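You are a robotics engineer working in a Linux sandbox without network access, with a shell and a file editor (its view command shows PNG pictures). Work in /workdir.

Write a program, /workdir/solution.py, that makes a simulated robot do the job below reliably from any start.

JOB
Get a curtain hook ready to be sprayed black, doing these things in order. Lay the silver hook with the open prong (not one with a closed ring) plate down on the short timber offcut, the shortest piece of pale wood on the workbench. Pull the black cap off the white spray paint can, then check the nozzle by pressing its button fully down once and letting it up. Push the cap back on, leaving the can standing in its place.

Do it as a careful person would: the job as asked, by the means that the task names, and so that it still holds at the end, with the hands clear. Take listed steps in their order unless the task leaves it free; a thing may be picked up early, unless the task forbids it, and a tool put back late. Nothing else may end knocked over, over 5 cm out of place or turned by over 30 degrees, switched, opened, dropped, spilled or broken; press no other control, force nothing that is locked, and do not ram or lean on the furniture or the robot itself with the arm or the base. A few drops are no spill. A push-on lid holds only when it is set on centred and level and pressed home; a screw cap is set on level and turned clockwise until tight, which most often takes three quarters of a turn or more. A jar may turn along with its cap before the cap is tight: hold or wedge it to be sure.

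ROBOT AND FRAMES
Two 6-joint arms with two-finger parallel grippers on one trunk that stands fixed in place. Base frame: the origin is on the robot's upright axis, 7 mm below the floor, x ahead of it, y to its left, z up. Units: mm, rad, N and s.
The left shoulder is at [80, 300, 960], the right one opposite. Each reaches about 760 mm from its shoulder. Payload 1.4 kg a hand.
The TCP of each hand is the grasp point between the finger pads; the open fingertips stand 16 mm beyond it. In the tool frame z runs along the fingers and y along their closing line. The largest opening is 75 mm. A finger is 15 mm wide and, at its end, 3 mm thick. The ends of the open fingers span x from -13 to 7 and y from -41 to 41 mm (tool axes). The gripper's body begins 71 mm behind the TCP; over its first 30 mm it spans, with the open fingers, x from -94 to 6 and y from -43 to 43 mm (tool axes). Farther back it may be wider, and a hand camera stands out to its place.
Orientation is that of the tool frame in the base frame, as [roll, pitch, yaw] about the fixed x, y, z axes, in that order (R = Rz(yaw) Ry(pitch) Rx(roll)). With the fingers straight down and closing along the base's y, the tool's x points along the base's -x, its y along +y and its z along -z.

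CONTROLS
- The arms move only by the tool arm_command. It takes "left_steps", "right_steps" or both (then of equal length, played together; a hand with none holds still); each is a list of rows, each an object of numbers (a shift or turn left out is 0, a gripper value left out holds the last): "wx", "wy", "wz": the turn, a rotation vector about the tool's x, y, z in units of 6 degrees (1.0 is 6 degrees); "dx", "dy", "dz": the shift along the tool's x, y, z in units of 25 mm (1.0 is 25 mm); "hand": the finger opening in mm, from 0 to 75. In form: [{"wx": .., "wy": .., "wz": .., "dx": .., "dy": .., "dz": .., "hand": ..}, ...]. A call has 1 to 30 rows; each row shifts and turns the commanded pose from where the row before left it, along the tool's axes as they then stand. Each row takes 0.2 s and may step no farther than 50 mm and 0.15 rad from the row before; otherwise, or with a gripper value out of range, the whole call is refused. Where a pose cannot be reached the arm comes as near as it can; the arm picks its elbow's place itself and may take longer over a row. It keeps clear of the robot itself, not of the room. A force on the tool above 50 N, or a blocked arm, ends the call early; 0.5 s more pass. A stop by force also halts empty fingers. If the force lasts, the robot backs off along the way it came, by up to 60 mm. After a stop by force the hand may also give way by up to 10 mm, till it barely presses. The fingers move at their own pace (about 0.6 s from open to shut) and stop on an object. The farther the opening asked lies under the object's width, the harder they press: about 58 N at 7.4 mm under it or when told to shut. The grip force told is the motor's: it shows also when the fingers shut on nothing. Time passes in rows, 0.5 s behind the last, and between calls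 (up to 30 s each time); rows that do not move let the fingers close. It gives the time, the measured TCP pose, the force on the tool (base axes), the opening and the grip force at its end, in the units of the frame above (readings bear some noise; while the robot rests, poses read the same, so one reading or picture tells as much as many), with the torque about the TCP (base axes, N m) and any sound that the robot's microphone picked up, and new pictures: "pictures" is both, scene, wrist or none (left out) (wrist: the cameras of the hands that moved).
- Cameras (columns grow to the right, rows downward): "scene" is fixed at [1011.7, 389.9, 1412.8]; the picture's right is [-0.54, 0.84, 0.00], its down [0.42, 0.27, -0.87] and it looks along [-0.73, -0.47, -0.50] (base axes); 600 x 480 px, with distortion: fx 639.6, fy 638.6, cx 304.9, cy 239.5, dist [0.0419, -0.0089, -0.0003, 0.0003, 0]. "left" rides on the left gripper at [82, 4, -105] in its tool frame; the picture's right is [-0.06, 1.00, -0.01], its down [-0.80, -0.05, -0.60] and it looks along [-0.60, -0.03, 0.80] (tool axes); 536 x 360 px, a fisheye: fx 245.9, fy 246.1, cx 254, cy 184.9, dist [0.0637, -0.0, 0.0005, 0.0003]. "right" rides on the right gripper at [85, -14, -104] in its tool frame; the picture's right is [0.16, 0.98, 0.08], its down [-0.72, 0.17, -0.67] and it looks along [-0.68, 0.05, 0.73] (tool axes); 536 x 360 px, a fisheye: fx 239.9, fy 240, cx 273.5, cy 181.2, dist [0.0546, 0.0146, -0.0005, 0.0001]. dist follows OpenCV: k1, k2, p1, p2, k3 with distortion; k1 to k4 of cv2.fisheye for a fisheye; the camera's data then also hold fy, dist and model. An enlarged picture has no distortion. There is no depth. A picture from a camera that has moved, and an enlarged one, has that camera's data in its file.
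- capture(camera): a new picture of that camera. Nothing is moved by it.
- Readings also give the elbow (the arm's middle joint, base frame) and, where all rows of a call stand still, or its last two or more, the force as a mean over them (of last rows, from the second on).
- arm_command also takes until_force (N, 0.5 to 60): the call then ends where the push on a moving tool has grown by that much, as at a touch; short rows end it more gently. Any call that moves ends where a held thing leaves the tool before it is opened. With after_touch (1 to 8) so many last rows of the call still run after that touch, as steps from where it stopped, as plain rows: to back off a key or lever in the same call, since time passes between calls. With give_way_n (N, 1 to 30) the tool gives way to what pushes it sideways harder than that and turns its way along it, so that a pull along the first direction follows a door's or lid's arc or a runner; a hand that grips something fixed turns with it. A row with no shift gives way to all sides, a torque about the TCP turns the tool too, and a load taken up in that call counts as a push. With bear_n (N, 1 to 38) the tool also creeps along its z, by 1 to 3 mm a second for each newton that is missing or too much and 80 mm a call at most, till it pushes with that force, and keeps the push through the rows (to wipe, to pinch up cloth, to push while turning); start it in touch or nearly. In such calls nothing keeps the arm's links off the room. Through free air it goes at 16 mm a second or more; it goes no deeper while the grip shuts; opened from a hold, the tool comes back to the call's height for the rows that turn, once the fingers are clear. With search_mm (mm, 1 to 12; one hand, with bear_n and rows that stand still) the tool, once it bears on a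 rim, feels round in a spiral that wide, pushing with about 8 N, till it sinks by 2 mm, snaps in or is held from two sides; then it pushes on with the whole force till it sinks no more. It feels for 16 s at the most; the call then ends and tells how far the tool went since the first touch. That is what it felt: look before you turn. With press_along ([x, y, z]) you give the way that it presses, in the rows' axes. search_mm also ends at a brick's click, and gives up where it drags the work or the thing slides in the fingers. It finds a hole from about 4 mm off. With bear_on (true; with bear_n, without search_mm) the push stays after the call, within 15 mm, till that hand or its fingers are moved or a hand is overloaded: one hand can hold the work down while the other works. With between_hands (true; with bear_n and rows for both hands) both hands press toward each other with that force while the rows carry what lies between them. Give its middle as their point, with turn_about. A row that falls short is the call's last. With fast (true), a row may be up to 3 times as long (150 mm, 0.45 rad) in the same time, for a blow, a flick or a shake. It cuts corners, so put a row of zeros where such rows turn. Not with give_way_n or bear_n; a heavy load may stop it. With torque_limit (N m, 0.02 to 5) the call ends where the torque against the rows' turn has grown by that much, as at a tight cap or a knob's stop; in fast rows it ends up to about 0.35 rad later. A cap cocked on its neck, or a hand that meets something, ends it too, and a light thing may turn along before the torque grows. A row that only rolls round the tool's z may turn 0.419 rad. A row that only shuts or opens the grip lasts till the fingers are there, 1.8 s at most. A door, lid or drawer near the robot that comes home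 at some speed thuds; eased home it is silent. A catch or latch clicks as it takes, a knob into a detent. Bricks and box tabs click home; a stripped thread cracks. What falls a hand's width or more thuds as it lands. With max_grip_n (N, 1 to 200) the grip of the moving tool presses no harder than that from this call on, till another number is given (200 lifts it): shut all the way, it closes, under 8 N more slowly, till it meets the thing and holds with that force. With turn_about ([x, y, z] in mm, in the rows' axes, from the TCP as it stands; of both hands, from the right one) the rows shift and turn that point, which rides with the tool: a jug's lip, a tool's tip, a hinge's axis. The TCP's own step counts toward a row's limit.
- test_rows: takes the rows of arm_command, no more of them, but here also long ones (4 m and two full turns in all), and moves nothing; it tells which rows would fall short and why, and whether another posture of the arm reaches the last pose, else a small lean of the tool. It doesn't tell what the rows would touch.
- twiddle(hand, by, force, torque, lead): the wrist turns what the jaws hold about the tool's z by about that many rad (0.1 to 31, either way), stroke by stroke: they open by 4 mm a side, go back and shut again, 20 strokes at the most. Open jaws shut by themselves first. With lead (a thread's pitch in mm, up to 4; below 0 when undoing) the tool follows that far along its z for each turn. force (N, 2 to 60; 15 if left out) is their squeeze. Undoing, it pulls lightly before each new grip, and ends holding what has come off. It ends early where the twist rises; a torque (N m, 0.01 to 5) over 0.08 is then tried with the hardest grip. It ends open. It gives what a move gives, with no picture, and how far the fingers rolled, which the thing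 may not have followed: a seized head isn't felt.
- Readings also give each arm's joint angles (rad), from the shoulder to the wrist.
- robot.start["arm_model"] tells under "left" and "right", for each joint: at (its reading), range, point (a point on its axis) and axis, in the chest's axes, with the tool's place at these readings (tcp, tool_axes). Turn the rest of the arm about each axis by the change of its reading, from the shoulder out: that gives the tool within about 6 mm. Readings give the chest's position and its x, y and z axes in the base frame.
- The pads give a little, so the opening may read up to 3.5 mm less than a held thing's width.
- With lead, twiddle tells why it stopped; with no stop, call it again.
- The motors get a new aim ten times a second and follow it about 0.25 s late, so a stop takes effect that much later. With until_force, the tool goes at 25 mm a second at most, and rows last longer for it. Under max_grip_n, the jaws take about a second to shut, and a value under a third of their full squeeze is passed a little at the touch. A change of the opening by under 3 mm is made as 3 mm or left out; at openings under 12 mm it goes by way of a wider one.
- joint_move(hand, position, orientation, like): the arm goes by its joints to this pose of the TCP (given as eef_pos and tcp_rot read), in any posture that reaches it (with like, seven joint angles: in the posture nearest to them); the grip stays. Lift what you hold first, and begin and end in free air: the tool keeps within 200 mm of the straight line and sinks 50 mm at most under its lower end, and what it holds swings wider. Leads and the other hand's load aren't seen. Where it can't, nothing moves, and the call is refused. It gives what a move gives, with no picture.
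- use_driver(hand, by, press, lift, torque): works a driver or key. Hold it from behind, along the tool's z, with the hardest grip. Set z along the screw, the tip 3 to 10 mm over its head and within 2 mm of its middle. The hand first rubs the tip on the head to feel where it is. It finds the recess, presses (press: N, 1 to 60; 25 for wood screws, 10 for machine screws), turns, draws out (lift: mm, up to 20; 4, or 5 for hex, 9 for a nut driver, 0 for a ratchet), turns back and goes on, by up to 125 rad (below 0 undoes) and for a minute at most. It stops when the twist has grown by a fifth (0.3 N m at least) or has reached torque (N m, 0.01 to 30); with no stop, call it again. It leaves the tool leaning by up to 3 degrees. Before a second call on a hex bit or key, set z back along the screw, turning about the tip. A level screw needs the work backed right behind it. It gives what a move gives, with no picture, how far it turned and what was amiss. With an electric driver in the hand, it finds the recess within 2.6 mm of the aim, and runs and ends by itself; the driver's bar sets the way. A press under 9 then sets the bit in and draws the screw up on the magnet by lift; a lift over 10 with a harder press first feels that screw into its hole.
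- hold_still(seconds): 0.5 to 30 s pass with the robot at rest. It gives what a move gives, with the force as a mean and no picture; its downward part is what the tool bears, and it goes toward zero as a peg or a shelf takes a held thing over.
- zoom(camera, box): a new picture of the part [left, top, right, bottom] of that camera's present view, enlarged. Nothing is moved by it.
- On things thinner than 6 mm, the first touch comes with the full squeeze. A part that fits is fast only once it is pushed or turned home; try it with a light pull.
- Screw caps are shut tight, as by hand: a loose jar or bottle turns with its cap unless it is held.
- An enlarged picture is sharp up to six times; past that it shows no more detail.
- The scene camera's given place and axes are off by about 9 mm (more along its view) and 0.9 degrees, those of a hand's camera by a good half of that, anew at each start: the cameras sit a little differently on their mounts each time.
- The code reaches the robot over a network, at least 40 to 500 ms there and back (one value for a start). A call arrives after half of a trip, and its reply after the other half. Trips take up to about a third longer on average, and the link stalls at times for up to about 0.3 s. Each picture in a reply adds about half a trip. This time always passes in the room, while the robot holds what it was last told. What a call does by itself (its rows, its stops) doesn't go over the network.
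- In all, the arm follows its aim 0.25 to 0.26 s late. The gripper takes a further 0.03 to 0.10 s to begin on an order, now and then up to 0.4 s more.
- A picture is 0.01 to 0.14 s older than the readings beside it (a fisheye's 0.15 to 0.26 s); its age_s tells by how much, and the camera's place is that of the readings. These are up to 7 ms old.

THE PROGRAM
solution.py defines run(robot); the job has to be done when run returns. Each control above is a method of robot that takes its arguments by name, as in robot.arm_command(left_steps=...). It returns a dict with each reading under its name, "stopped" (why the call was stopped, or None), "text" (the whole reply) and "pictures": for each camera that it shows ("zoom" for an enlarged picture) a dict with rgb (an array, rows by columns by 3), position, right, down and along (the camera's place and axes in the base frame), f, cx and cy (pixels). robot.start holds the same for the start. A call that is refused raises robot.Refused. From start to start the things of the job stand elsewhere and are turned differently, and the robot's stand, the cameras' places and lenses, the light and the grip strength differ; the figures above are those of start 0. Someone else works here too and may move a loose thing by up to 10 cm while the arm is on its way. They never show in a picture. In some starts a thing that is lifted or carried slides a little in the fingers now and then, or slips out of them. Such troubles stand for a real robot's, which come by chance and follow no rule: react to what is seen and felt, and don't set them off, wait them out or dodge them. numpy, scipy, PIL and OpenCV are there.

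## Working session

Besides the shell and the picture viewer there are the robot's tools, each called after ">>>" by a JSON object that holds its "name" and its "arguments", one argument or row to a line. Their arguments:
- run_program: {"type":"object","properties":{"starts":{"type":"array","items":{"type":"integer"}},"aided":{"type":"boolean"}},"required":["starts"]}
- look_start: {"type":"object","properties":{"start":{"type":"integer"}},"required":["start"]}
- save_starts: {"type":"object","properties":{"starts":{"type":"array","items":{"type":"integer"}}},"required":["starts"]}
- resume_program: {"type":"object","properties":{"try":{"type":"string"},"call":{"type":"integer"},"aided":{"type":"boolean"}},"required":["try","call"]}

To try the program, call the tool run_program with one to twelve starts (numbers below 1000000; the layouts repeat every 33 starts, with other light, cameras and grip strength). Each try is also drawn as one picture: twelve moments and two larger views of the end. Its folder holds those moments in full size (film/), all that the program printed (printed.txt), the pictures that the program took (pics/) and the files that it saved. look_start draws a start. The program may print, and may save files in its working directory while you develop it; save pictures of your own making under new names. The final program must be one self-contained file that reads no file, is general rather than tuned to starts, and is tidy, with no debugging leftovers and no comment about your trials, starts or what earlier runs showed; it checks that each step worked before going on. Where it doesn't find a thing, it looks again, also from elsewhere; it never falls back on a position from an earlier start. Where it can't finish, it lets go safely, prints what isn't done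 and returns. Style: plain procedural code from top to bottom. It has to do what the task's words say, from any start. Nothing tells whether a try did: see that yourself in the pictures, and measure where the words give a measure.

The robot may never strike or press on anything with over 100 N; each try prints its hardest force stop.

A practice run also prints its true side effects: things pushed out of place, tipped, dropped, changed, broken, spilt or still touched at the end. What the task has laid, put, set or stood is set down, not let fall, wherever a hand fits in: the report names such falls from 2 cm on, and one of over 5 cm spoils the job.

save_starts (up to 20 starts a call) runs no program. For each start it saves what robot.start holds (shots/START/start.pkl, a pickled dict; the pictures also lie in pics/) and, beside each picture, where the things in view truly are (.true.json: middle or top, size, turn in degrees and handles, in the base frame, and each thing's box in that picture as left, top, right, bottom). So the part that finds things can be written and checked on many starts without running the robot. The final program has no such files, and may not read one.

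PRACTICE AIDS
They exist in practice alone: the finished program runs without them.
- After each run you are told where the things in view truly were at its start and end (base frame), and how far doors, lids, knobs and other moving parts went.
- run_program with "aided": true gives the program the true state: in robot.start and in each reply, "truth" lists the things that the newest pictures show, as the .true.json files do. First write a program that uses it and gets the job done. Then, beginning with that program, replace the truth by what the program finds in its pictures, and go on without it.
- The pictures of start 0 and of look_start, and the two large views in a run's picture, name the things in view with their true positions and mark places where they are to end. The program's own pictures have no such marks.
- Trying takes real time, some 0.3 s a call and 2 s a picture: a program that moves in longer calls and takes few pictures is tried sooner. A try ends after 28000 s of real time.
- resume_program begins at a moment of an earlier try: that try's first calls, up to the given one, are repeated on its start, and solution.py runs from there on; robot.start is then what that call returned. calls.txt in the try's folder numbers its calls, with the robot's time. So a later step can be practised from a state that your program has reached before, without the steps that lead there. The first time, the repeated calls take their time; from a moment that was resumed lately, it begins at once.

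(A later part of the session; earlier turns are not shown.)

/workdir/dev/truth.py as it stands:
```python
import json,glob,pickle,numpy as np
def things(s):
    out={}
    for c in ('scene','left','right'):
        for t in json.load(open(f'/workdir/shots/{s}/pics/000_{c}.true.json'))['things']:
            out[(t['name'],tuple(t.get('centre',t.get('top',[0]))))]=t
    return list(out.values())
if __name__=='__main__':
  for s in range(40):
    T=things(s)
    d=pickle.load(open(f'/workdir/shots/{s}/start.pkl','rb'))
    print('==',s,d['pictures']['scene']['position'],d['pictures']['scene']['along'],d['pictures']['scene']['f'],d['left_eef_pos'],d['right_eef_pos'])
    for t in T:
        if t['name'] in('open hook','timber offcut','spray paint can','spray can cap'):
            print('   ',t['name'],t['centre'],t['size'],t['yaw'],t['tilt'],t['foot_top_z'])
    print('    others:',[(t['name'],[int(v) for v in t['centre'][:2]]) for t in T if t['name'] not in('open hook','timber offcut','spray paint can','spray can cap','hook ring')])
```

```bash
cd /workdir && cat src/80_survey.py src/60_clear.py
```

```text
# ---------------------------------------------------------------- surveying the bench

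def heading_of(pose):
    return np.degrees(np.arctan2(-pose[0, 1], pose[1, 1]))


def dip_of(pose):
    return np.degrees(np.arctan2(-pose[2, 2], -pose[2, 0]))


def lookout(arm, number=0):
    x, y, heading, dip = LOOKOUTS[number]
    return frame([x, arm.side * y, TRAVEL_HEIGHT], aim(arm.side * heading, dip))


def calibrate(job):
    """Raise both hands, take pictures from the lookouts and calibrate by them."""
    views, close_ups = [], []
    for arm in job.arms:
        (x, y, z), heading = tool_pose(arm)[:3, 3], heading_of(tool_pose(arm))
        if z < TRAVEL_HEIGHT - 50:
            move(job, arm, frame([x, y, max(z, 950)], aim(heading, 86)))
            views.append(look(job, arm))
            move(job, arm, frame([x, y, TRAVEL_HEIGHT - 20], aim(heading, 60 if x > 450 else 72)))
    for arm in job.arms:
        for number in range(len(LOOKOUTS)):
            move(job, arm, shifted(lookout(arm, number), job.aside), 40)
            views.append(look(job, arm))
            if number % 2 == 0:
                close_ups.append(look_at(job, arm, apply(tool_pose(arm), [0, 0, -5]), 70))
        if not calibrate_mount(arm, [view for view in close_ups + views if view.arm is arm]):
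            raise Trouble(f"the {arm.name} camera does not show its fingers")
    job.bench, job.calibrated = calibrate_arms(job.arms, views, BENCH_GUESS), True
    return views


def survey(job):
    """Pictures of the bench from the lookouts of both hands."""
    views = []
    for arm in job.arms:
        for number in range(len(LOOKOUTS)):
            move(job, arm, shifted(lookout(arm, number), job.aside), 40)
            views.append(unhidden(job, look(job, arm), apply(tool_pose(arm), [0, 0, 400])))
    return views


def hide_behind(view, body, point):
    """Mark as unseen what those balls cover that are nearer than the point."""
    distances = np.linalg.norm(body[:, :3] - view.pose[:3, 3], axis=1)
    near = distances < np.linalg.norm(point - view.pose[:3, 3])
    for pixel, size in zip(project(view, body[near, :3]), view.focal[0] * (body[near, 3] + 2) / distances[near]):
        cv2.circle(view.clear, np.clip(pixel, -9999, 9999).astype(int).tolist(), int(size), 0, -1)


def unhidden(job, view, point, thing=None):
    """The view without what the other arm or the hand's load hides of the thing at the point."""
    arm, other = view.arm, job.arms[1 - view.arm.index]
    hide_behind(view, arm_balls(other, true_joints(other), hand_balls(other.gap), other.held is not thing), point)
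    if arm.held and arm.held is not thing:
        hide_behind(view, balls(apply(tool_pose(arm) @ arm.hold, arm.held.points), GRAIN), point)
    return view


def close_up(job, arm, thing, pose):
    middle = apply(pose, thing.middle)
    return unhidden(job, look_at(job, arm, middle, thing.radius), middle, thing)


def see(job, arm, thing, spread, least=0.5):
    """Look closely at a thing and correct its pose, which is known within the spread (mm and degrees)."""
    if arm.held is thing:
        if not grips(arm):
            raise Trouble(f"the {thing.name} has slipped out of the fingers")
        thing.pose = tool_pose(arm) @ arm.hold
    view = close_up(job, arm, thing, thing.pose)
    pose, marks = fit_pose([view], thing.outline, thing.pose, spread)
    if share_found(marks) < 0.7:
        wider = fit_pose([view], thing.outline, thing.pose, 3 * np.array(spread))
        if share_found(wider[1]) > share_found(marks) + 0.12:
            pose, marks = wider
            print("wider", thing.name)  #DBG
    snap(job, thing.name, [view], thing.outline, pose, marks)  #DBG
    if share_found(marks) < least:
        raise Trouble(f"the {thing.name} is not where it should be")
    thing.pose = pose
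    if arm.held is thing:
        arm.hold = np.linalg.inv(tool_pose(arm)) @ pose
    return pose


def best_fit(views, outline, guesses, spread, least):
    fits = [fit_pose(views, outline, guess, spread) for guess in guesses]
    print("   best_fit", outline.__name__, [int(100 * share_found(marks)) for _, marks in fits])  #DBG
    fits = [(share_found(marks), pose) for pose, marks in fits if share_found(marks) > least]
    return max(fits, key=lambda fit: fit[0])[1] if fits else None


def last_seen(thing):
    return [] if thing.pose is None else [levelled(thing.pose)]


def find_can(job, views):
    """Find the can, and see whether its cap is on."""
    can = job.can
    guesses = find_round_things(views, job.bench, can.outline, 3) + last_seen(can)
    can.pose = best_fit(views, can.outline, guesses, [5, 5, 1, 0.3, 0.3, 0], 0.5)
    if can.pose is None:
        can.pose = best_fit(views, body_outline, guesses, [5, 5, 1, 0.3, 0.3, 0], 0.55)
    if can.pose is not None and job.right.held is not job.cap:
        seat = shifted(can.pose, CAP_SEAT * UP)
        dress_can(can, best_fit(views, cap_outline, [seat], [2, 2, 2, 2, 2, 0], 0.45) is not None)


def find_cap(job, views):
    guesses = find_round_things(views, job.bench - CAP_SINK, parked_cap_outline, 4) + last_seen(job.cap)
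    job.cap.outline = parked_cap_outline
    return best_fit(views, parked_cap_outline, guesses, [5, 5, 1, 0.3, 0.3, 0], 0.55)


def rate_hook(job, view, guess):
    """Fit the hook, and rate how well edges run along both flanks of its prong (0 to 2)."""
    pose, marks = fit_pose([view], hook_outline, guess, [1, 1, 2, 0.5, 0.5, 1])
    flanks = prong_outline(pose, view)[:, None]
    colour = sample(view.log, project(view, flanks[..., :3] + np.linspace(-2, 2.5, 10)[:, None] * flanks[..., 6:9]))
    edges = contrast(colour[:, 3:] - colour[:, :-3], PLAIN).max(1).reshape(2, -1).min(0)
    rating = np.tanh(edges / 0.1).mean() + share_found(marks[:, -len(flanks):])
    snap(job, "prong%d" % (100 * rating), [view], hook_outline, pose, marks)  #DBG
    return rating, pose


def find_hook(job, views):
    """Look closely at each grey plate, and return the pose of the one that carries the open prong."""
    guesses = last_seen(job.hook) + find_rectangles(views, job.bench, PLATE, [-1, 0, 1], 8)
    guesses += [guess for guess in find_rectangles(views, job.bench + OFFCUT[2], PLATE, [-1.3, -0.3, 0.7], 4)
                if overhang(job, guess) < 45]
    for number in (3, 1, 2):
        move(job, job.left, shifted(lookout(job.left, number), job.aside), 40)
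        best = (1.25, None)
        for guess in guesses:
            view = close_up(job, job.left, job.hook, guess)
            plate = best_fit([view], plate_outline, [guess], [4, 4, 2, 0.3, 0.3, 4], 0.55)
            for turn in (0, np.pi) if plate is not None else ():
                best = max(best, rate_hook(job, view, plate @ flat_pose(0, 0, 0, turn)), key=lambda rated: rated[0])
            if best[0] > 1.5:
                break
        if best[1] is not None:
            return best[1]
    return None


def overhang(job, hook):
    """How far the hook's plate juts out over the offcut's edges; below zero if it lies within them."""
    corners = apply(np.linalg.inv(job.offcut.pose) @ hook, grid([-0.5, 0.5], [-0.5, 0.5], [0]).reshape(-1, 3) * PLATE)
    return (abs(corners) - OFFCUT / 2)[:, :2].max()


def note_clutter(job, views):
    """Map the other things on the bench as columns of points."""
    points = map_clutter(views, job.bench)
    for thing in (job.offcut, job.hook, job.can, job.cap):
        if thing.pose is not None:
            points = points[cKDTree(apply(thing.pose, thing.points)).query(points)[0] > 35]
    tall = points[points[:, 2] > job.bench + 215]
    tops = np.unique(np.round(np.r_[points + 5 * UP, tall - [25, 0, 0]] / 10), axis=0) * 10
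    columns = (tops[:, None] - np.outer(range(0, 310, 10), UP)).reshape(-1, 3)
    job.clutter = np.unique(columns[columns[:, 2] > job.bench], axis=0)
    edges, job.spots = map_bench(views, job.bench)
    job.edges = edges[edges[:, 0] < -0.97]


def find_things(job):
    """Find all things of the job that are not in a hand, and what stands around them."""
    views = survey(job) if job.calibrated else calibrate(job)
    keep_views(job, views)  #DBG
    job.offcut.pose = best_fit(views, offcut_outline, find_rectangles(views, job.bench, OFFCUT, [1, 1, 1], 2),
                               [5, 5, 1, 0.3, 0.3, 3], 0.5)
    find_can(job, views)
    if not job.left.held and job.offcut.pose is not None:
        job.hook.pose = find_hook(job, views)
    if not job.right.held:
        job.cap.pose = None if job.can.capped else find_cap(job, views)
    note_clutter(job, views)
    for thing in [job.offcut, job.hook, job.can] + [job.cap] * (not job.can.capped):
        if thing.pose is None:
            raise Trouble(f"the {thing.name} is not to be seen")
    travel(job, job.right, lookout(job.right))


# ---------------------------------------------------------------- keeping clear
# Bodies are sets of balls: rows of x, y, z and radius.

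def balls(points, radius):
    points = np.reshape(points, (-1, 3))
    return np.c_[points, np.broadcast_to(radius, len(points))]


def hand_balls(gap):
    parts = [balls(grid(np.linspace(-80, -8, 5), np.linspace(-33, 33, 5), [-81]), 12),
             balls(grid([-44], [0], [-105, -125, -145]), 31)]
    heights, lows, thicks = np.array(FINGER)[::-1].T
    for z in (14, 7, 0, -8, -17, -27, -38, -50, -60):
        low, radius = np.interp(z, heights, lows), np.interp(z, heights, thicks) / 2
        xs = np.linspace(low + radius, 6 - radius, int(-low / 16) + 2)
        parts.append(balls(grid(xs, [-gap / 2 - radius, gap / 2 + radius], [z]), radius))
    return np.vstack(parts)


def arm_balls(arm, joints, hand, loaded=True):
    """The hand's balls, its camera, the wrist and the forearm in the base frame."""
    pose, jacobian, places = forward(arm, joints)
    camera = apply(arm.mount, [0, 0, -11])
    local = np.r_[hand, balls(camera, 17), balls(np.linspace([0, 0, -110], camera, 5), 7)]
    if arm.held and loaded:
        local = np.r_[local, balls(apply(arm.hold, arm.held.points), GRAIN)]
    return np.r_[balls(apply(pose, local[:, :3]), local[:, 3]), balls(places[4] + 10 * jacobian[3:, 4], 36),
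                 balls(np.linspace(places[3], places[2], 6), 45)]


def gap_between(a, b):
    return (cdist(a[:, :3], b[:, :3]) - a[:, 3:] - b[:, 3]).min()


def reach(arm, pose, margin=0.12):
    """True joint angles for a pose with the elbow up, or None."""
    swing = -np.arctan2(pose[1, 3] - arm.points[0, 1], pose[0, 3] - arm.points[0, 0])
    return inverse(arm, pose, np.array([swing, 0.6, 1.5, 0.5, 1.57, 0.0]), margin * np.array([1, 1, 3, 1, 1, 1]))


def strain(joints):
    """How awkward a posture is (stretched elbow, sharply bent wrist), in mm of clearance that it is worth."""
    return 25 * max(0.8 - joints[2], 0) + 15 * max(abs(joints[4] - 1.57) - 0.7, 0) + 30 * max(abs(joints[3]) - 1.25, 0)


def room_around(job, *left_out):
    """What an arm has to keep clear of; the arms and things that are named are left out, as are the arms' loads."""
    names = [part.name for part in left_out]
    names += [arm.held.name for arm in job.arms if arm.held and arm.name in names]
    things = [thing for thing in job.things if thing.pose is not None and thing.name not in names]
    arms = [arm_balls(arm, true_joints(arm), hand_balls(arm.gap), False) for arm in job.arms if arm.name not in names]
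    points = np.vstack([job.clutter] + [apply(thing.pose, thing.points) for thing in things])
    return Record(tree=cKDTree(points), arms=arms, bench=job.bench, edges=job.edges)


def clearance(room, body):
    bulky = body[body[:, 3] > GRAIN]
    off_bench = np.maximum(bulky[:, 2] - room.bench, (bulky[:, :2] @ room.edges[:, :2].T + room.edges[:, 2]).max(1) - 15)
    gaps = room.tree.query(body[:, :3], distance_upper_bound=100)[0] - body[:, 3] - GRAIN
    return min([gaps.min(), (off_bench - bulky[:, 3]).min()] + [gap_between(body, other) for other in room.arms])


def rank_choices(room, arm, gap, choices):
    """The choices whose poses can all be reached, best first by their clearance, posture and own cost."""
    hand, ranked = hand_balls(gap), []
    for choice in choices:
        postures = []
        for pose in choice.poses:
            postures.append(reach(arm, pose))
            if postures[-1] is None:
                break
        else:
            choice.bodies = [arm_balls(arm, joints, hand) for joints in postures]
            choice.clear = min(clearance(room, body) for body in choice.bodies)
            choice.cost += max(strain(joints) for joints in postures) + crowding(choice.clear)
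            if choice.clear > 0:
                ranked.append(choice)
    if not ranked:
        raise Trouble(f"the {arm.name} hand has no clear way to reach")
    return sorted(ranked, key=lambda choice: choice.cost)


def crowding(clear):
    return np.maximum(32 - clear, 0) ** 2 / 25
```

```bash
cd /workdir && cat src/20_fit.py src/30_calibrate.py src/40_shapes.py
```

```text
# ---------------------------------------------------------------- fitting outlines to pictures
# An outline is an array with one row for each point: place, tangent, the direction
# toward the thing's inside, and how the inside looks (DARK, PALE, DIM for mostly
# dark, or PLAIN for anyhow; HIDDEN if unseen).

DARK, PALE, DIM, PLAIN, HIDDEN = 1, -1, 2, 0, 9


def outline_rows(points, tangents, inward, shade):
    parts = np.broadcast_arrays(points, tangents, inward)
    return np.c_[np.hstack(parts), np.broadcast_to(shade, len(points))].astype(float)


def line_outline(a, b, inward, shade, count):
    a, b = np.array(a, float), np.array(b, float)
    return outline_rows(a + np.outer((np.arange(count) + 0.5) / count, b - a), unit(b - a), inward, shade)


def placed(pose, outline):
    turn = pose[:3, :3].T
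    return np.c_[apply(pose, outline[:, :3]), outline[:, 3:6] @ turn, outline[:, 6:9] @ turn, outline[:, 9]]


def contrast(change, shade):
    """Strength of a colour change from inside to outside, given how the inside looks."""
    light = change.mean(-1)
    hue = np.linalg.norm(change - light[..., None], axis=-1)
    return np.where(abs(shade) == DARK, np.maximum(light * shade, 0), np.hypot(light, 1.5 * hue))


def edge_profiles(view, outline_of, values, spread, reach):
    """Edge strength across each seen outline point, and how the values move the points."""
    outline = outline_of(values, view)
    pixels = project(view, outline[:, :3])
    seen = (outline[:, 9] != HIDDEN) & (sample(view.clear, pixels) > 0.99)
    outline, pixels = outline[seen], pixels[seen]
    if not seen.any():
        return np.zeros((0, 2 * reach + 1)), np.zeros((0, len(values))), seen
    along = unit(project(view, outline[:, :3] + 0.1 * outline[:, 3:6]) - pixels)
    across = along[:, ::-1] * [1, -1]
    across[((project(view, outline[:, :3] + 0.1 * outline[:, 6:9]) - pixels) * across).sum(1) > 0] *= -1
    scan = pixels[:, None] + np.arange(-reach - 1, reach + 2)[:, None] * across[:, None]
    colour = sum(sample(view.log, scan + k * along[:, None]) for k in (-1.5, 0, 1.5)) / 3
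    clear = sample(view.clear, scan) > 0.99
    strength = contrast(colour[:, 2:] - colour[:, :-2], outline[:, 9:]) * (clear[:, 2:] & clear[:, :-2])
    slopes = [((project(view, outline_of(values + step, view)[seen, :3]) - pixels) * across).sum(1) * 100
              for step in np.diag(spread) / 100]
    return strength, np.transpose(slopes), seen


def search_profiles(strength, slopes):
    """The change (in spreads) that lays most of the outline on edges, by a narrowing random search."""
    random, reach = np.random.default_rng(0), strength.shape[1] // 2
    votes, rows = strength / (strength + 0.12), np.arange(len(strength))
    votes -= np.median(votes, axis=1, keepdims=True)
    normal = slopes.T @ slopes / len(slopes)
    width = max(np.sqrt(np.trace(normal)) / 4, 1.0)
    trials = random.normal(size=(3000, slopes.shape[1])) * random.uniform(0.3, 1.4, (3000, 1))
    while True:
        smooth = ndimage.gaussian_filter1d(ndimage.maximum_filter1d(votes, 2 * int(width / 2) + 1), width / 2)
        columns = np.clip(np.round(trials @ slopes.T).astype(int) + reach, 0, 2 * reach)
        best = trials[np.argsort(0.003 * (trials ** 2).sum(1) - smooth[rows, columns].mean(1))[:60]]
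        if width < 0.8:
            return best[0]
        width *= 0.72
        scatter = np.linalg.inv(normal * len(normal) / width ** 2 + 6 * np.eye(len(normal)))
        trials = np.r_[best, np.repeat(best, 20, 0) + random.multivariate_normal(0 * best[0], scatter, 1200)]


def fit_outline(views, outline_of, spread):
    """Find the values (zero, give or take their spread) that lay the outline on the pictures' edges.

    Returns them with a mark for each point of each view: 1 on an edge, 0 off it, NaN unseen."""
    spread = np.array(spread, float)
    values = np.zeros(len(spread))

    def measure(reach):
        parts = zip(*[edge_profiles(view, outline_of, values, spread, reach) for view in views])
        return [np.concatenate(part) for part in parts]

    for share in (1.0, 0.25):
        _, slopes, seen = measure(1)
        if seen.sum() >= 12:
            strength, slopes, _ = measure(int(min(3 * share * np.linalg.norm(slopes, axis=1).max() + 4, 150)))
            values += search_profiles(strength, slopes * share) * spread * share
    for softness in (2.0, 1.2, 0.8, 0.7):
        strength, slopes, seen = measure(4)
        rows = np.arange(len(strength))
        peak = np.argmax(strength[:, 1:-1] * np.exp(-np.arange(-3, 4) ** 2 / 14.0), 1) + 1
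        before, at, after = (strength[rows, peak + k] for k in (-1, 0, 1))
        miss = peak - 4 + np.clip((after - before) / np.maximum(2 * (2 * at - before - after), 1e-6), -1, 1)
        weight = (at / (at + 0.08)) ** 2 / (1 + (miss / softness) ** 2) ** 2
        values += spread * np.linalg.solve(slopes.T @ (slopes * weight[:, None]) + np.eye(len(spread)),
                                           slopes.T @ (weight * miss) - values / spread)
    marks = np.full(len(seen), np.nan)
    marks[seen] = (abs(miss) < 1.2) & (at > 0.06)
    return values, marks.reshape(len(views), -1)


def share_found(marks):
    """The share of the seen outline that lies on edges; low if little of it is seen."""
    return np.nansum(marks) / max(np.isfinite(marks).sum(), 0.3 * marks.size)


# ---------------------------------------------------------------- calibration

def fingers_outline(gap):
    parts = []
    for side in (-1, 1):
        corners = (np.array(FINGER_OUTLINE) + [0, gap / 2, 0]) * [1, side, 1]
        inward = [[0, -side, 0]] * 2 + [[0, 0, -1]] + [[0, side, 0]] * 3
        parts += [line_outline(a, b, way, DARK, count)
                  for a, b, way, count in zip(corners, corners[1:], inward, (10, 16, 2, 6, 12, 8))]
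    return np.vstack(parts)


def calibrate_mount(arm, views):
    """Find how the camera sits on the hand from the outline of the fingers."""
    given, fingers = arm.mount, fingers_outline(views[0].gap)
    for view in views:
        view.clear[3:-3, 3:-3] = 1
    change, marks = fit_outline(views, lambda v, view: placed(view.pose @ np.linalg.inv(nudged(given, v)), fingers),
                                [4, 4, 5, 0.006, 0.006, 0.006])
    if share_found(marks) > 0.5:
        arm.mount = nudged(given, change)
    for view in views:
        view.pose, view.clear = forward(arm, view.joints + arm.offset)[0] @ arm.mount, clear_pixels(view)
    return share_found(marks) > 0.5


def local_contrast(image, valid, width):
    """The image less its local mean, scaled by its local spread."""
    def blur(values):
        return cv2.GaussianBlur(values * valid, (0, 0), width) / (cv2.GaussianBlur(valid, (0, 0), width) + 1e-6)
    detail = image - blur(image)
    return valid * detail / np.sqrt(blur(detail ** 2) + 0.02 ** 2)


def match_features(views, level):
    """Rows (view, other view, ray, other ray) of features that two views share.

    They are sought in the pictures as taken, and in the pictures laid flat at the given level."""
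    floor = grid(np.arange(280, 1000, 1.5), np.arange(-680, 800, 1.5), [level])[:, :, 0]
    sift, matches = cv2.SIFT_create(1500, contrastThreshold=0.02), []
    for laid_flat in (False, True):
        features = []
        for view in views:
            height, width = view.clear.shape
            pixels = project(view, floor) if laid_flat else grid(range(height), range(width))[..., ::-1]
            valid = (sample(view.clear, pixels) > 0.99).astype(np.float32)
            image = local_contrast(sample(view.log.mean(2), pixels), valid, 10)
            keys, codes = sift.detectAndCompute(np.clip(128 + 45 * image, 0, 255).astype(np.uint8),
                                                cv2.erode(valid.astype(np.uint8), np.ones((7, 7))))
            spots = sample(pixels.astype(np.float32), np.array([key.pt for key in keys]))
            features.append((pixel_rays(view, spots), codes))
        for i, (rays, codes) in enumerate(features):
            for j, (other_rays, other_codes) in enumerate(features[:i]):
                matches += [np.r_[i, j, rays[best.queryIdx], other_rays[best.trainIdx]]
                            for best, second in cv2.BFMatcher().knnMatch(codes, other_codes, 2)
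                            if best.distance < 0.72 * second.distance]
    return np.array(matches)


def cross_rays(poses, matches):
    """For each match: the angle by which its rays miss, their crossing, and how sure its height is (mm/rad)."""
    first, second = poses[matches[:, 0].astype(int)], poses[matches[:, 1].astype(int)]
    a = np.einsum("nij,nj->ni", first[:, :3, :3], matches[:, 2:5])
    b = np.einsum("nij,nj->ni", second[:, :3, :3], matches[:, 5:8])
    base, both = second[:, :3, 3] - first[:, :3, 3], np.cross(a, b)
    side_a, side_b = np.cross(base, a), np.cross(base, b)
    miss = (side_a * b).sum(1) / np.sqrt((side_a ** 2 + side_b ** 2).sum(1))
    sine = np.linalg.norm(both, axis=1) + 1e-9
    distance = (side_b * both).sum(1) / sine ** 2
    return miss, first[:, :3, 3] + a * distance[:, None], abs(distance) / sine


def calibrate_arms(arms, views, level):
    """Find the joints' offsets and the views' poses from shared features. Returns the bench's height."""
    matches, pixel = match_features(views, level), 1 / 245
    spread = np.r_[np.tile(JOINT_OFFSET_SPREAD, 2), np.full(6 * len(views), 0.0015), np.full(6, 0.002), 30]

    def poses_of(values):
        values = values * spread
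        offsets, mounts = values[:-7].reshape(-1, 6), values[-7:-1].reshape(2, 3)
        return np.array([forward(view.arm, view.joints + offsets[view.arm.index] + play)[0]
                         @ frame([0, 0, 0], rot(mounts[view.arm.index])) @ view.arm.mount
                         for view, play in zip(views, offsets[2:])])

    def errors(values, on_bench, softness):
        miss, points, doubt = cross_rays(poses_of(values), matches)
        off = np.r_[miss, ((points[:, 2] - level - values[-1] * spread[-1]) / doubt)[on_bench]] / pixel
        return np.r_[np.sign(off) * np.sqrt(np.log1p((off / softness) ** 2)), values]

    values, on_bench = np.zeros(len(spread)), np.zeros(len(matches), bool)
    for softness, slab in ((8, 0), (2, 0), (0.8, 0), (0.6, 12), (0.5, 6)):
        if slab:
            miss, points, doubt = cross_rays(poses_of(values), matches)
            good = (abs(miss) < 1.5 * pixel) & (doubt * pixel < 14) & (points[:, 0] < 1000) & (abs(points[:, 1]) < 600)
            levels = level + np.arange(-45, 45)
            crowd = np.exp(-((points[good, 2] - levels[:, None]) / 6) ** 2).sum(1)
            peaks = (crowd == ndimage.maximum_filter1d(crowd, 31)) & (crowd > 0.3 * crowd.max())
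            values[-1] = (levels[peaks][0] - level) / spread[-1]
            on_bench = good & (abs(points[:, 2] - levels[peaks][0]) < slab)
        values = least_squares(errors, values, args=(on_bench, softness), max_nfev=12).x
    for view, pose in zip(views, poses_of(values)):
        view.pose = pose
    for arm, offset, turn in zip(arms, (values * spread)[:12].reshape(2, 6), (values * spread)[-7:-1].reshape(2, 3)):
        arm.offset, arm.mount = offset, frame([0, 0, 0], rot(turn)) @ arm.mount
    print("  ", len(matches), good.sum(), on_bench.sum())  #DBG
    return level + values[-1] * spread[-1]


# ---------------------------------------------------------------- outlines of the things

def eye_in(pose, view):
    return (view.pose[:3, 3] - pose[:3, 3]) @ pose[:3, :3]


def spokes(angles):
    return np.stack([np.cos(angles), np.sin(angles), 0 * angles], -1)


def arc_outline(centre, radius, angles, inward, shade):
    out = spokes(angles)
    return outline_rows(centre + radius * out, spokes(angles + np.pi / 2), -out if inward is None else inward, shade)


def rectangle_outline(size, shade, corner, counts):
    parts = []
    for axis, sign in ((0, -1), (0, 1), (1, -1), (1, 1)):
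        out, along = np.eye(3)[axis] * sign, np.eye(3)[1 - axis] * (size[1 - axis] / 2 - corner)
        middle = out * size[axis] / 2 + UP * size[2]
        parts.append(line_outline(middle - along, middle + along, -out, shade, counts[axis]))
    return np.vstack(parts)


def offcut_outline(pose, view):
    return placed(pose, rectangle_outline(OFFCUT - [1, 1, 0.5], PALE, 4, (12, 20)))


def plate_outline(pose, view):
    angles = np.arange(8) * np.pi / 4
    holes = [arc_outline([x, y, PLATE[2]], HOLE_RADIUS, angles, None, DARK)
             for x in (-HOLE_X, HOLE_X) for y in (-HOLE_Y, HOLE_Y)]
    return placed(pose, np.vstack([rectangle_outline(PLATE, PLAIN, 5, (9, 18))] + holes))


def rod_outline(middle, radius, eye):
    along = unit(np.gradient(middle, axis=0))
    side = unit(np.cross(along, middle - eye))
    return np.vstack([outline_rows(middle + k * radius * side, along, -k * side, PLAIN) for k in (-1, 1)])


def prong_line():
    angles = np.linspace(0, np.pi, 13)
    bend = np.c_[PRONG_BEND * (1 - np.cos(angles)), 0 * angles, PRONG_RISE + PRONG_BEND * np.sin(angles)]
    return np.r_[np.outer(np.linspace(9, PRONG_RISE - 4, 5), UP), bend,
                 np.linspace([2 * PRONG_BEND, 0, PRONG_RISE - 4], [2 * PRONG_BEND, 0, PRONG_END + 2], 2)]


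def prong_outline(pose, view):
    return placed(pose, rod_outline(prong_line(), PRONG_RADIUS, eye_in(pose, view)))


def hook_outline(pose, view):
    return np.r_[plate_outline(pose, view), prong_outline(pose, view)]


def facing(eye, radius):
    """The bearing of the eye from an upright cylinder, and half the angle of the side that it sees."""
    return np.arctan2(eye[1], eye[0]), np.arccos(np.clip(radius / np.hypot(eye[0], eye[1]), -0.99, 0.99))


def wall_outline(eye, low, high, shade, count):
    """The two flanks of a round wall between the (radius, height) pairs low and high."""
    bearing, half = facing(eye, low[0] + (high[0] - low[0]) * (eye[2] - low[1]) / (high[1] - low[1]))
    return np.vstack([line_outline(out * low[0] + UP * low[1], out * high[0] + UP * high[1], -out, shade, count)
                      for out in spokes(bearing + np.array([-half, half]))])


def rim_outline(eye, radius, height, near, inward, shade, count):
    """The near or the far part of a level circle on a round wall."""
    bearing, half = facing(eye, radius)
    bearing, half = (bearing, half) if near else (bearing + np.pi, np.pi - half)
    return arc_outline(UP * height, radius, bearing + np.linspace(-0.85, 0.85, count) * half, UP * inward, shade)


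def cap_outline(pose, view, rim=CAP_RIM):
    eye = eye_in(pose, view)
    top = CAP_TOP if np.hypot(eye[0], eye[1]) > CAP_RADIUS + 0.7 * (CAP_HEIGHT - eye[2]) else CAP_KNEE
    return placed(pose, np.r_[wall_outline(eye, rim, CAP_KNEE, DIM, 10),
                              rim_outline(eye, *rim, True, 1, DARK, 18),
                              rim_outline(eye, *top, True, -1, PLAIN, 10),
                              rim_outline(eye, *top, False, -1, DIM if eye[2] > CAP_HEIGHT else HIDDEN, 14)])


def parked_cap_outline(pose, view):
    return cap_outline(pose, view, (CAP_RADIUS, CAP_SINK))


def body_outline(pose, view):
    eye = eye_in(pose, view)
    return placed(pose, np.r_[wall_outline(eye, (CAN_RADIUS, BAND_LOW), (CAN_RADIUS, BAND_HIGH), DIM, 4),
                              wall_outline(eye, (CAN_RADIUS, BAND_HIGH), (CAN_RADIUS, LABEL_TOP + 5), PLAIN, 16),
                              rim_outline(eye, CAN_RADIUS, BAND_LOW, True, 1, DARK, 12),
                              rim_outline(eye, CAN_RADIUS, BAND_HIGH, True, -1, DARK, 12),
                              rim_outline(eye, CAN_RADIUS, LABEL_TOP, True, 1, PLAIN, 14)])


def capped_can_outline(pose, view):
    return np.r_[body_outline(pose, view), cap_outline(pose @ frame(UP * CAP_SEAT), view)]


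def neck_outline(pose, view):
    """The uncapped can without its button."""
    eye = eye_in(pose, view)
    sides = facing(eye, 0)[0] + np.radians(np.linspace(-125, 125, 20))
    dome = np.r_[wall_outline(eye, DOME_FOOT, DOME_KNEE, PLAIN, 6),
                 arc_outline(UP * DOME_TOP[1], DOME_TOP[0], sides, None, PLAIN)]
    return np.r_[body_outline(pose, view), placed(pose, dome)]


def button_outline(pose, view):
    eye = eye_in(pose, view)
    return placed(pose, np.r_[wall_outline(eye, (BUTTON_RADIUS, BUTTON_FOOT), (BUTTON_RADIUS, BUTTON_TOP - 1), PLAIN, 6),
                              rim_outline(eye, BUTTON_RADIUS, BUTTON_FOOT, True, 1, PLAIN, 10),
                              rim_outline(eye, BUTTON_RADIUS - 0.7, BUTTON_TOP, eye[2] < BUTTON_TOP, -1, PLAIN, 8)])


def bare_can_outline(pose, view):
    return np.r_[neck_outline(pose, view), button_outline(pose, view)]


def fit_pose(views, outline, pose, spread):
    """Refine a thing's pose. The spread is in mm for the shifts and in degrees for the turns."""
    spread = np.r_[spread[:3], np.radians(spread[3:])] + 1e-5
    change, marks = fit_outline(views, lambda v, view: outline(nudged(pose, v), view), spread)
    return nudged(pose, change), marks




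def box_points(size):
    inner = np.maximum(size - [2 * GRAIN, 2 * GRAIN, GRAIN], 0)
    return grid(*[np.linspace(0, side, int(side / 10) + 2) for side in inner]).reshape(-1, 3) - inner * [0.5, 0.5, 0]


def drum_points(radius, height):
    ring = (radius - GRAIN) * spokes(np.arange(16) * np.pi / 8)
    return np.vstack([ring + UP * z for z in np.linspace(GRAIN, height - GRAIN, int(height / 10))])


def dress_can(can, capped):
    can.capped, can.outline = capped, capped_can_outline if capped else bare_can_outline
    can.points = np.r_[drum_points(CAN_RADIUS, CAP_SEAT + (CAP_HEIGHT if capped else 10)), drum_points(12, BUTTON_TOP)]


def make_things():
    """Each thing's outline, the points that fill it, and the ball (middle, radius) to look at."""
    def thing(name, outline, points, height, radius, play=None):
        return Record(name=name, outline=outline, points=points, middle=UP * height, radius=radius, play=play, pose=None)
    return dict(offcut=thing("offcut", offcut_outline, box_points(OFFCUT), 38, 135),
                hook=thing("hook", hook_outline, np.r_[box_points(PLATE), prong_line()], 15, 72, [2, 2, 2, 3, 3, 3]),
                can=thing("can", capped_can_outline, drum_points(CAN_RADIUS, CAP_SEAT + CAP_HEIGHT), 140, 90),
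                cap=thing("cap", cap_outline, drum_points(CAP_RADIUS, CAP_HEIGHT), 20, 62, [3, 3, 3, 4, 4, 0]))
```

```bash
cd /workdir && cat src/50_find.py dev/dbg.py dev/lib.py; ls runs | tail -12
```

```text
# ---------------------------------------------------------------- searching pictures

def bench_grid(step, level):
    return grid(np.arange(280, 860, step), np.arange(-620, 620, step), [level])[:, :, 0]


def best_spots(score, apart, count):
    """Indices of the highest peaks of a score map."""
    peaks = np.argwhere((score == ndimage.maximum_filter(score, 2 * apart + 1)) & (score > 0))
    return [tuple(peak) for peak in peaks[np.argsort(-score[tuple(peaks.T)])[:count]]]


def colour_map(views, points):
    """The middle colour of each point over the views, relative to the bench's colour."""
    layers = []
    for view in views:
        pixels = project(view, points)
        colour, seen = sample(view.log, pixels), sample(view.clear, pixels) > 0.99
        if seen.any():
            layers.append(np.where(seen[..., None], colour - np.median(colour[seen], 0), np.nan))
    return np.ma.median(np.ma.masked_invalid(layers), 0).filled(0).astype(np.float32)


def find_rectangles(views, level, size, tint, count):
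    """Likely poses of a box on the given level whose top stands out on all four sides by its tint."""
    step = size[1] / 16
    points = bench_grid(step, level + size[2])
    image = colour_map(views, points) @ np.float32(tint)
    reach = int(0.7 * size[0] / step)
    offsets, yaws, scores = step * grid(*[range(-reach, reach + 1)] * 2), np.radians(np.arange(0, 180, 5)), []
    for yaw in yaws:
        local = offsets @ rot([0, 0, yaw])[:2, :2]
        beyond = (abs(local) - size[:2] / 2) / step
        sides = []
        for axis, sign in ((0, -1), (0, 1), (1, -1), (1, 1)):
            strip = (abs(beyond[..., axis]) < 4) & (beyond[..., 1 - axis] < 0) & (sign * local[..., axis] > 0)
            inner, outer = strip & (beyond[..., axis] < 0), strip & (beyond[..., axis] > 0)
            sides.append(cv2.filter2D(image, -1, inner / inner.sum() - outer / outer.sum()))
        scores.append(np.min(sides, 0) + 0.3 * np.minimum(np.mean(sides, 0), 2 * np.min(sides, 0)))
    spots = best_spots(np.max(scores, 0), 12, count)
    print("   rect", np.round([100 * np.max(scores, 0)[spot] for spot in spots]))  #DBG
    return [flat_pose(*points[spot][:2], level, yaws[np.argmax([score[spot] for score in scores])]) for spot in spots]


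def find_round_things(views, level, outline, count):
    """Likely poses of an upright round thing, by the contrast across its dark outline."""
    points = bench_grid(6, level)
    rows = outline(np.eye(4), Record(pose=frame([350, 0, 330])))
    rows = rows[np.isin(rows[:, 9], (DARK, DIM))][::2]
    probes = rows[:, :3] + np.array([7, -7])[:, None, None] * rows[:, 6:9]
    votes, seen = 0, 3 * len(rows)
    for view in views:
        toward = unit((view.pose[:3, 3] - points) * [1, 1, 0])
        axes = np.stack(np.broadcast_arrays(toward, np.cross(UP, toward), UP), -2)
        inner, outer = (project(view, points[:, :, None] + side @ axes) for side in probes)
        light, valid = view.log.mean(2), sample(view.clear, inner) * sample(view.clear, outer) > 0.99
        votes += (valid * np.tanh(2 * (sample(light, outer) - sample(light, inner)))).sum(-1)
        seen += valid.sum(-1)
    spots = best_spots(votes / seen, 6, count)
    print("   round", np.round([100 * (votes / seen)[spot] for spot in spots]))  #DBG
    return [frame(points[spot]) for spot in spots]


def map_clutter(views, level):
    """Points on whatever stands on the bench: those where the views show the same sideways change of colour."""
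    xs, ys, zs = np.arange(340, 860, 6), np.arange(-600, 601, 2.5), level + np.arange(-10, 300, 5)
    sparse = grid(xs, zs, ys[::8])[..., [0, 2, 1]].reshape(len(xs) * len(zs), -1, 3)
    between = grid(range(len(sparse)), np.arange(len(ys)) / 8)[..., ::-1]
    total, squares, count, rays = 0, 0, 0, []
    for view in views:
        pixels = sample(project(view, sparse).astype(np.float32), between)
        below = sample(unit(sparse - view.pose[:3, 3])[..., 2].astype(np.float32), between) < -0.06
        valid = cv2.erode(((sample(view.clear, pixels) > 0.99) & below).astype(np.float32), np.ones((1, 5)))
        colour = sample(2 * view.log - view.log.mean(2, keepdims=True), pixels)
        change = cv2.filter2D(colour, -1, np.array([[-1, -2, 0, 2, 1]]) / 3) * valid[..., None]
        change /= np.sqrt(cv2.blur((change ** 2).sum(-1), (5, 1)) + 0.04)[..., None]
        total, squares, count = total + change, squares + (change ** 2).sum(-1), count + valid
        rays.append((valid * (pixels // 3 @ [1, 200])).astype(int).ravel())
    alike, most = (ndimage.gaussian_filter(part.reshape(len(xs), len(zs), -1), (0, 1.3, 5)) for part in (
        (total ** 2).sum(-1) - squares, (squares + 0.06 * count + 0.15) * np.maximum(count - 1, 1.5)))
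    cells = np.flatnonzero(alike > 0.31 * most)
    score, wins = (alike / most).ravel()[cells], 0
    for ray in rays:
        best = np.r_[9, np.zeros(ray.max())]
        np.maximum.at(best, ray[cells], score)
        wins = wins + (score > 0.93 * best[ray[cells]])
    solid = np.zeros(alike.shape, bool)
    solid.flat[cells[wins >= np.maximum(3, 0.55 * count.ravel()[cells])]] = True
    solid[:, zs < level + 15] = False
    lumps = ndimage.label(ndimage.maximum_filter(solid, (2, 5, 3)))[0] * solid
    i, k, j = np.nonzero(solid & (np.bincount(lumps.ravel())[lumps] > 70))
    return np.c_[xs[i], ys[j], zs[k]]


def map_bench(views, level):
    """The bench top's edges (rows a, b, c with ax + by + c < 0 inside), and bare spots (x, y, free radius)."""
    points = bench_grid(5, level)
    colour = cv2.GaussianBlur(colour_map(views, points), (0, 0), 1)
    middle = (abs(points[..., 0] - 520) < 70) & (abs(points[..., 1]) < 500)
    colour -= np.median(colour[middle], 0)
    light = colour.mean(-1)
    bare = (abs(light) < 0.3) & (np.linalg.norm(colour - light[..., None], axis=-1) < 0.07)
    free = 5 * ndimage.distance_transform_edt(np.pad(bare, 1))[1:-1, 1:-1]
    patches = ndimage.label(free > 15)[0]
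    top = np.isin(patches, patches[middle & (free > 15)])
    return ConvexHull(points[top, :2]).equations - [0, 0, 15], np.dstack([points[..., :2], free * top])[::4, ::4].reshape(-1, 3)


import pickle, time, traceback
class Tap:
    def __init__(s, r): s.r=r; s.start=r.start; s.Refused=r.Refused; s.log=[('start',{},r.start)]; s.truth={}; s.note(r.start)
    def note(s,r):
        if r.get('heard') and r['heard'] not in('pop','click','snap'): print('HEARD',r['heard'],len(s.log)-1)
        for t in r.get('truth',[]) or []:
            o=s.truth.get(t['name'])
            if o and t['name'] in('open hook','timber offcut','spray paint can','spray can cap','glue bottle') and (np.linalg.norm(np.subtract(o['centre'],t['centre']))>6 or abs(o.get('tilt',0)-t.get('tilt',0))>4): print('   TRUE',len(s.log)-1,t['name'],t['centre'],t.get('yaw'),t.get('tilt'))
            s.truth[t['name'] if t['name'] in('open hook','timber offcut','spray paint can','spray can cap','glue bottle') or 'moves' in t else (t['name'],tuple(np.round(np.array(t['centre'])/20)))]=t
    def __getattr__(s,n):
        def f(**k):
            r=getattr(s.r,n)(**k); s.log.append((n,k,r)); s.note(r); return r
        return f
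SNAPS=[]
def trace(job,arm,what,miss=np.zeros(6)):
    r=job.reply;P=tool_pose(arm)
    print('#%d %.1f'%(len(job.robot.log)-1,r['t']),arm.name[0],what,P[:3,3],'miss',miss[:3],np.degrees(miss[3:]),'F',arm.force,'gap',arm.gap,r[arm.name+'_grip_force'],*[(k,v) for k,v in r.items() if 'sound' in k or 'heard' in k])
def snap(job,label,views,outline,pose,marks):
    print('   fit',len(SNAPS),label,pose[:3,3],'up',np.degrees(pose[:2,2]),'yaw %.1f share %.2f'%(np.degrees(yaw_of(pose)),share_found(marks)))
    v=views[0];im=(255*(v.rgb/255.)**.7).astype('u1');px=project(v,outline(pose,v)[:,:3])
    for (u,w),m in zip(px,marks[0]):
        if abs(u)<5000 and abs(w)<5000: cv2.circle(im,(int(round(u)),int(round(w))),1,(0,128,255) if np.isnan(m) else (0,255,0) if m else (255,0,0),-1)
    cv2.imwrite('fit%03d_%s.jpg'%(len(SNAPS),label),im[...,::-1])
    SNAPS.append((label,[slim(v) for v in views],pose))
def slim(v):
    d=dict(vars(v));d.pop('log');d['clear']=d['clear'].astype('u1')
    if v.arm: d['arm']=Record(**{k:x for k,x in vars(v.arm).items() if k not in('lens','held')})
    return d
def true_pose(job,name):
    t=job.robot.truth[name]; return flat_pose(*t['centre'][:2],t['foot_top_z'][0],np.radians(t['yaw']))
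_run=run
def run(robot):
    np.set_printoptions(precision=1,suppress=True,linewidth=250)
    import sys;out=sys.stdout;sys.stdout=open('trace.txt','w')
    tap=Tap(robot);t0=time.process_time()
    try: _run(tap)
    except Exception: print(traceback.format_exc())
    finally:
        for n,k,r in tap.log[1:]:
            for p in r.get('pictures',{}).values(): p['rgb']=None
        pickle.dump((tap.log,SNAPS),open('log.pkl','wb'));print('cpu %.0f calls %d'%(time.process_time()-t0,len(tap.log)));sys.stdout.close();sys.stdout=out
        print(''.join(l for l in open('trace.txt') if l[0] not in '# ')[-600:])
def tell(what,c):
    print('   plan',what,c.goal[:3,3],'heading %.0f dip %.0f clear %.0f cost %.0f'%(heading_of(c.goal),np.degrees(np.arcsin(-c.goal[2,2])),c.clear,c.cost))
def tr(job):
    T=job.robot.truth
    return [(t["centre"], t["tilt"]) for t in map(T.get, ("spray paint can", "spray can cap")) if t], T.get("spray button", {}).get("now")
def keep_views(job,views):
    SNAPS.append(('survey',[slim(v) for v in views],job.bench));print('   fit',len(SNAPS)-1,'survey bench %.1f'%job.bench)
import glob,sys,pickle,json,os
sys.path.insert(0,'/workdir/dev')
from mont import mont
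for _f in sorted(glob.glob('/workdir/src/*.py')): exec(compile(open(_f).read(),_f,'exec'))
np.set_printoptions(precision=2,suppress=True,linewidth=200)
def survey(path):
    L=pickle.load(open(path+'/log.pkl','rb'));s=L[0]
    A={h:make_arm(s,h) for h in('left','right')};V=[];Z=[];T={}
    for r in L:
        for t in r.get('truth',[]): T[(t['name'],tuple(np.round(np.array(t['centre'])/10)))]=t
    for r in L[1:]:
        if 'left_eef_pos' in r:
            for a in A.values(): take_readings(a,r)
        for k,p in r['pictures'].items():
            if k in A: V.append(make_view(p,A[k]))
            elif k=='zoom': v=make_view(p,A.get(r['cam']));v.what=r.get('what');Z.append(v)
            else: S=make_view(p)
    return A,V,Z,S,list(T.values())
def dots(im,px,c=(0,255,0),r=0,s=1):
    for u,v in px.reshape(-1,2):
        if abs(u)<5000 and abs(v)<5000: cv2.circle(im,(int(round((u+.5)*s-.5)),int(round((v+.5)*s-.5))),r,c,-1)
    return im
def tpose(T,name):
    t=[t for t in T if t['name']==name][0]; return flat_pose(*t['centre'][:2],t['foot_top_z'][0],np.radians(t['yaw']))
def show(v,o,marks=None,s=1,crop=True,gamma=.7):
    im=cv2.resize((255*(v.rgb/255.)**gamma).astype('u1'),None,fx=s,fy=s,interpolation=cv2.INTER_CUBIC);px=project(v,o[:,:3])
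    m=np.ones(len(px)) if marks is None else marks.ravel()
    dots(im,px[m==1],(0,255,0),1,s);dots(im,px[m==0],(255,0,0),1,s);dots(im,px[np.isnan(m)],(0,128,255),1,s)
    if crop:
        c=(px.min(0)+px.max(0))/2*s;h=(np.ptp(px,axis=0).max()/2+20)*s
        im2=im[int(max(0,c[1]-h)):int(max(1,c[1]+h)),int(max(0,c[0]-h)):int(max(1,c[0]+h))]
        if im2.size and min(im2.shape[:2])>5: im=im2
    return im
from truth import things
def truth_cloud(T,skip=()):
    P=[]
    for t in T:
        if t['name'] in skip or 'size' not in t: continue
        sx,sy,sz=t['size'];z0,z1=t['foot_top_z']
        if t.get('tilt',0)>45: sy=sz if abs(z1-z0-sy)<abs(z1-z0-sx) else sy
        if t['name']=='glue bottle':
            P.append(apply(flat_pose(*t['centre'][:2],0,0),grid([-8,8],[-8,8],np.linspace(z1-45,z1,5)).reshape(-1,3)));z1-=50
        g=grid(np.linspace(-sx/2,sx/2,int(sx/8)+2),np.linspace(-sy/2,sy/2,int(sy/8)+2),np.linspace(z0,z1,int((z1-z0)/10)+2)).reshape(-1,3)
        P.append(apply(flat_pose(*t['centre'][:2],0,np.radians(t['yaw'])),g))
    return np.vstack(P)
def start_of(s): return pickle.load(open(f'/workdir/shots/{s}/start.pkl','rb'))
def load(p):
    log,S=pickle.load(open(sorted(glob.glob(f'/workdir/runs/{p}*'))[0]+'/log.pkl','rb'))[:2]
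    def fat(d):
        v=Record(**d);v.log=np.log(cv2.GaussianBlur(v.rgb.astype(np.float32),(0,0),.7)+12);v.clear=v.clear.astype('f4');return v
    return log,[(l,[fat(d) for d in vs],P) for l,vs,P in S]
def joint_log(log,h):
    a=make_arm(log[0][2],h);P=forward(a,a.order)[0];q=a.order;out=[]
    for i,(n,k,r) in enumerate(log):
        if h+'_steps' not in k: continue
        Q=[]
        for w in k[h+'_steps']:
            P=P@frame(25*np.array([w.get(c,0) for c in('dx','dy','dz')]),rot(np.radians(6)*np.array([w.get(c,0) for c in('wx','wy','wz')])));q=inverse(a,P,q,-.2);Q.append(q)
        take_readings(a,r);out.append((i,np.array(Q),a.joints,forward(a,a.joints)[1].T@np.r_[a.force,1000*np.array(r[h+'_moment'])]/1000))
    return out
021_start7
022_start7
023_start7
024_start1
024_start12
024_start7
025_start16
025_start20
025_start26
025_start27
025_start28
025_start9
```

```bash
cd /workdir && for s in 16 27; do echo == $s; grep -n -B14 -A6 "^Trouble" runs/025_start$s/trace.txt | cut -c1-220; done
```

```text
== 16
118-#103 229.9 l pull 13.5 [ 411.6 -237.   911.1] miss [0. 0. 0.] [0. 0. 0.] F [-3.7  4.  14.3] gap 65.5 51.5
119-#103 229.9 r pull [ 407.  -233.2  976.6] miss [0. 0. 0.] [0. 0. 0.] F [ 4.4 -1.  -8. ] gap 66.1 52.4
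120-#104 231.1 l pull 15.0 [ 411.5 -237.2  911. ] miss [0. 0. 0.] [0. 0. 0.] F [-2.4  4.1 15.6] gap 65.5 52.2
121-#104 231.1 r pull [ 407.4 -233.1  977. ] miss [0. 0. 0.] [0. 0. 0.] F [ 4.7 -0.7 -7. ] gap 66.1 52.0
122-   TRUE 105 spray can cap [446.0, -221.0, 1008.0] -122.0 8
123-#105 232.2 l pull 16.5 [ 411.2 -236.6  909.4] miss [0. 0. 0.] [0. 0. 0.] F [-2.3  1.5 17.8] gap 65.5 51.8 ('heard', 'pop')
124-#105 232.2 r pull [ 427.  -229.2 1009.4] miss [0. 0. 0.] [0. 0. 0.] F [ 2.1 -0.8 -0.9] gap 66.1 51.3 ('heard', 'pop')
125-popped at 16.5 pop most 19
126-   TRUE 106 spray can cap [425.0, -225.0, 1021.0] -123.0 0
127-#106 235.1 r move [ 406.1 -231.9 1021.4] miss [ 0.4 -0.6  1.9] [-0.  -0.1  0.1] F [ 1.2 -0.2 -0.8] gap 66.1 51.3
128-   fit 22 cap [ 405.2 -232.5  992.4] up [0.3 0.5] yaw -0.1 share 0.93
129-   fit 23 can [ 405.8 -234.4  789.4] up [0.3 0.3] yaw -0.0 share 0.83
130-#110 241.4 l grip [ 412.8 -237.4  917.9] miss [0. 0. 0.] [0. 0. 0.] F [ 0.1 -0.1  0.6] gap 74.9 0.0
131-#111 245.4 l move [ 358.2 -206.7  951.7] miss [0.9 0.3 6.1] [-1.  -0.2  0.1] F [ 1.9 -2.5 -1.3] gap 74.9 0.1
132:Trouble: the left arm has no clear way to go.
133-#114 249.3 r move [ 407.  -233.2 1023.5] miss [-0.5  0.8 -0.2] [ 0.  -0.1  0.3] F [-0.8  0.5  0.6] gap 66.1 51.5
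134-   travel clear 18 legs 2
135-   TRUE 115 spray can cap [385.0, -359.0, 1073.0] -173.0 7
136-   TRUE 116 spray can cap [373.0, -391.0, 1076.0] 173.0 10
137-#116 260.1 r travel [ 350.  -400.3 1079.5] miss [0.  0.3 0.5] [ 0.1 -0.  -0. ] F [-2.   1.7 -1.9] gap 66.1 51.8
138-#117 261.6 l move [ 359.3 -205.9  952.3] miss [-0.3 -0.5  5.5] [-0.9 -0.2  0. ] F [ 1.2 -0.4 -2.3] gap 74.9 0.0
== 27
204-#176 389.9 r grip [ 484.7 -341.7  819.4] miss [0. 0. 0.] [0. 0. 0.] F [-0.9  0.5  1.5] gap 60.1 24.8
205-   TRUE 177 spray can cap [460.0, -329.0, 954.0] -88.0 1
206-#177 395.6 r move [ 474.6 -314.3  954. ] miss [ 0.7 -1.7  3. ] [-0.4 -0.6 -0.2] F [ 0.4 -0.4 -3.2] gap 60.0 24.5
207-   fit 44 cap [ 476.7 -311.6  925.8] up [ 0.5 -0.6] yaw -45.4 share 0.53
208-   STEP push_cap_on
209-   travel clear 99 legs 1
210-#179 397.6 l travel [ 350.8  400.1 1078.9] miss [-0.8 -0.1  1.1] [ 0.1 -0.2 -0. ] F [3.1 2.  2.2] gap 75.0 0.0
211-   plan refit [ 547.6 -198.4  981.9] heading 12 dip 60 clear 203 cost 0
212-   travel clear 18 legs 3
213-   TRUE 180 spray can cap [465.0, -289.0, 1090.0] -61.0 12
214-   TRUE 181 spray can cap [521.0, -219.0, 1085.0] -8.0 7
215-   TRUE 182 spray can cap [534.0, -215.0, 1028.0] -13.0 1
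216-#182 414.7 r travel [ 546.7 -197.6 1031.7] miss [ 0.9 -0.8 -1.8] [-0.1  0.3  0. ] F [0.8 0.3 1.3] gap 58.9 24.9
217-   fit 45 cap [ 544.6 -195.7 1001.9] up [1.3 0.7] yaw 36.4 share 0.47
218:Trouble: the cap is not where it should be.
219-#185 417.5 r move [ 546.8 -197.9 1031.5] miss [ 0.8 -0.5 -1.6] [-0.1  0.3  0. ] F [-5.8 -0.4 -3.2] gap 58.9 24.9
220-   travel clear 19 legs 3
221-   TRUE 186 spray can cap [414.0, -359.0, 1094.0] -24.0 4
222-   TRUE 187 spray can cap [328.0, -411.0, 1078.0] -31.0 11
223-#188 431.9 r travel [ 348.4 -399.1 1077.1] miss [ 1.6 -0.9  2.9] [-0.4 -0.8  0.1] F [-0.2  1.  -1.8] gap 58.9 25.6
224-#189 433.4 l move [ 350.8  400.1 1078.8] miss [-0.8 -0.1  1.2] [ 0.1 -0.2 -0. ] F [3.7 1.5 2.1] gap 75.0 0.0
```

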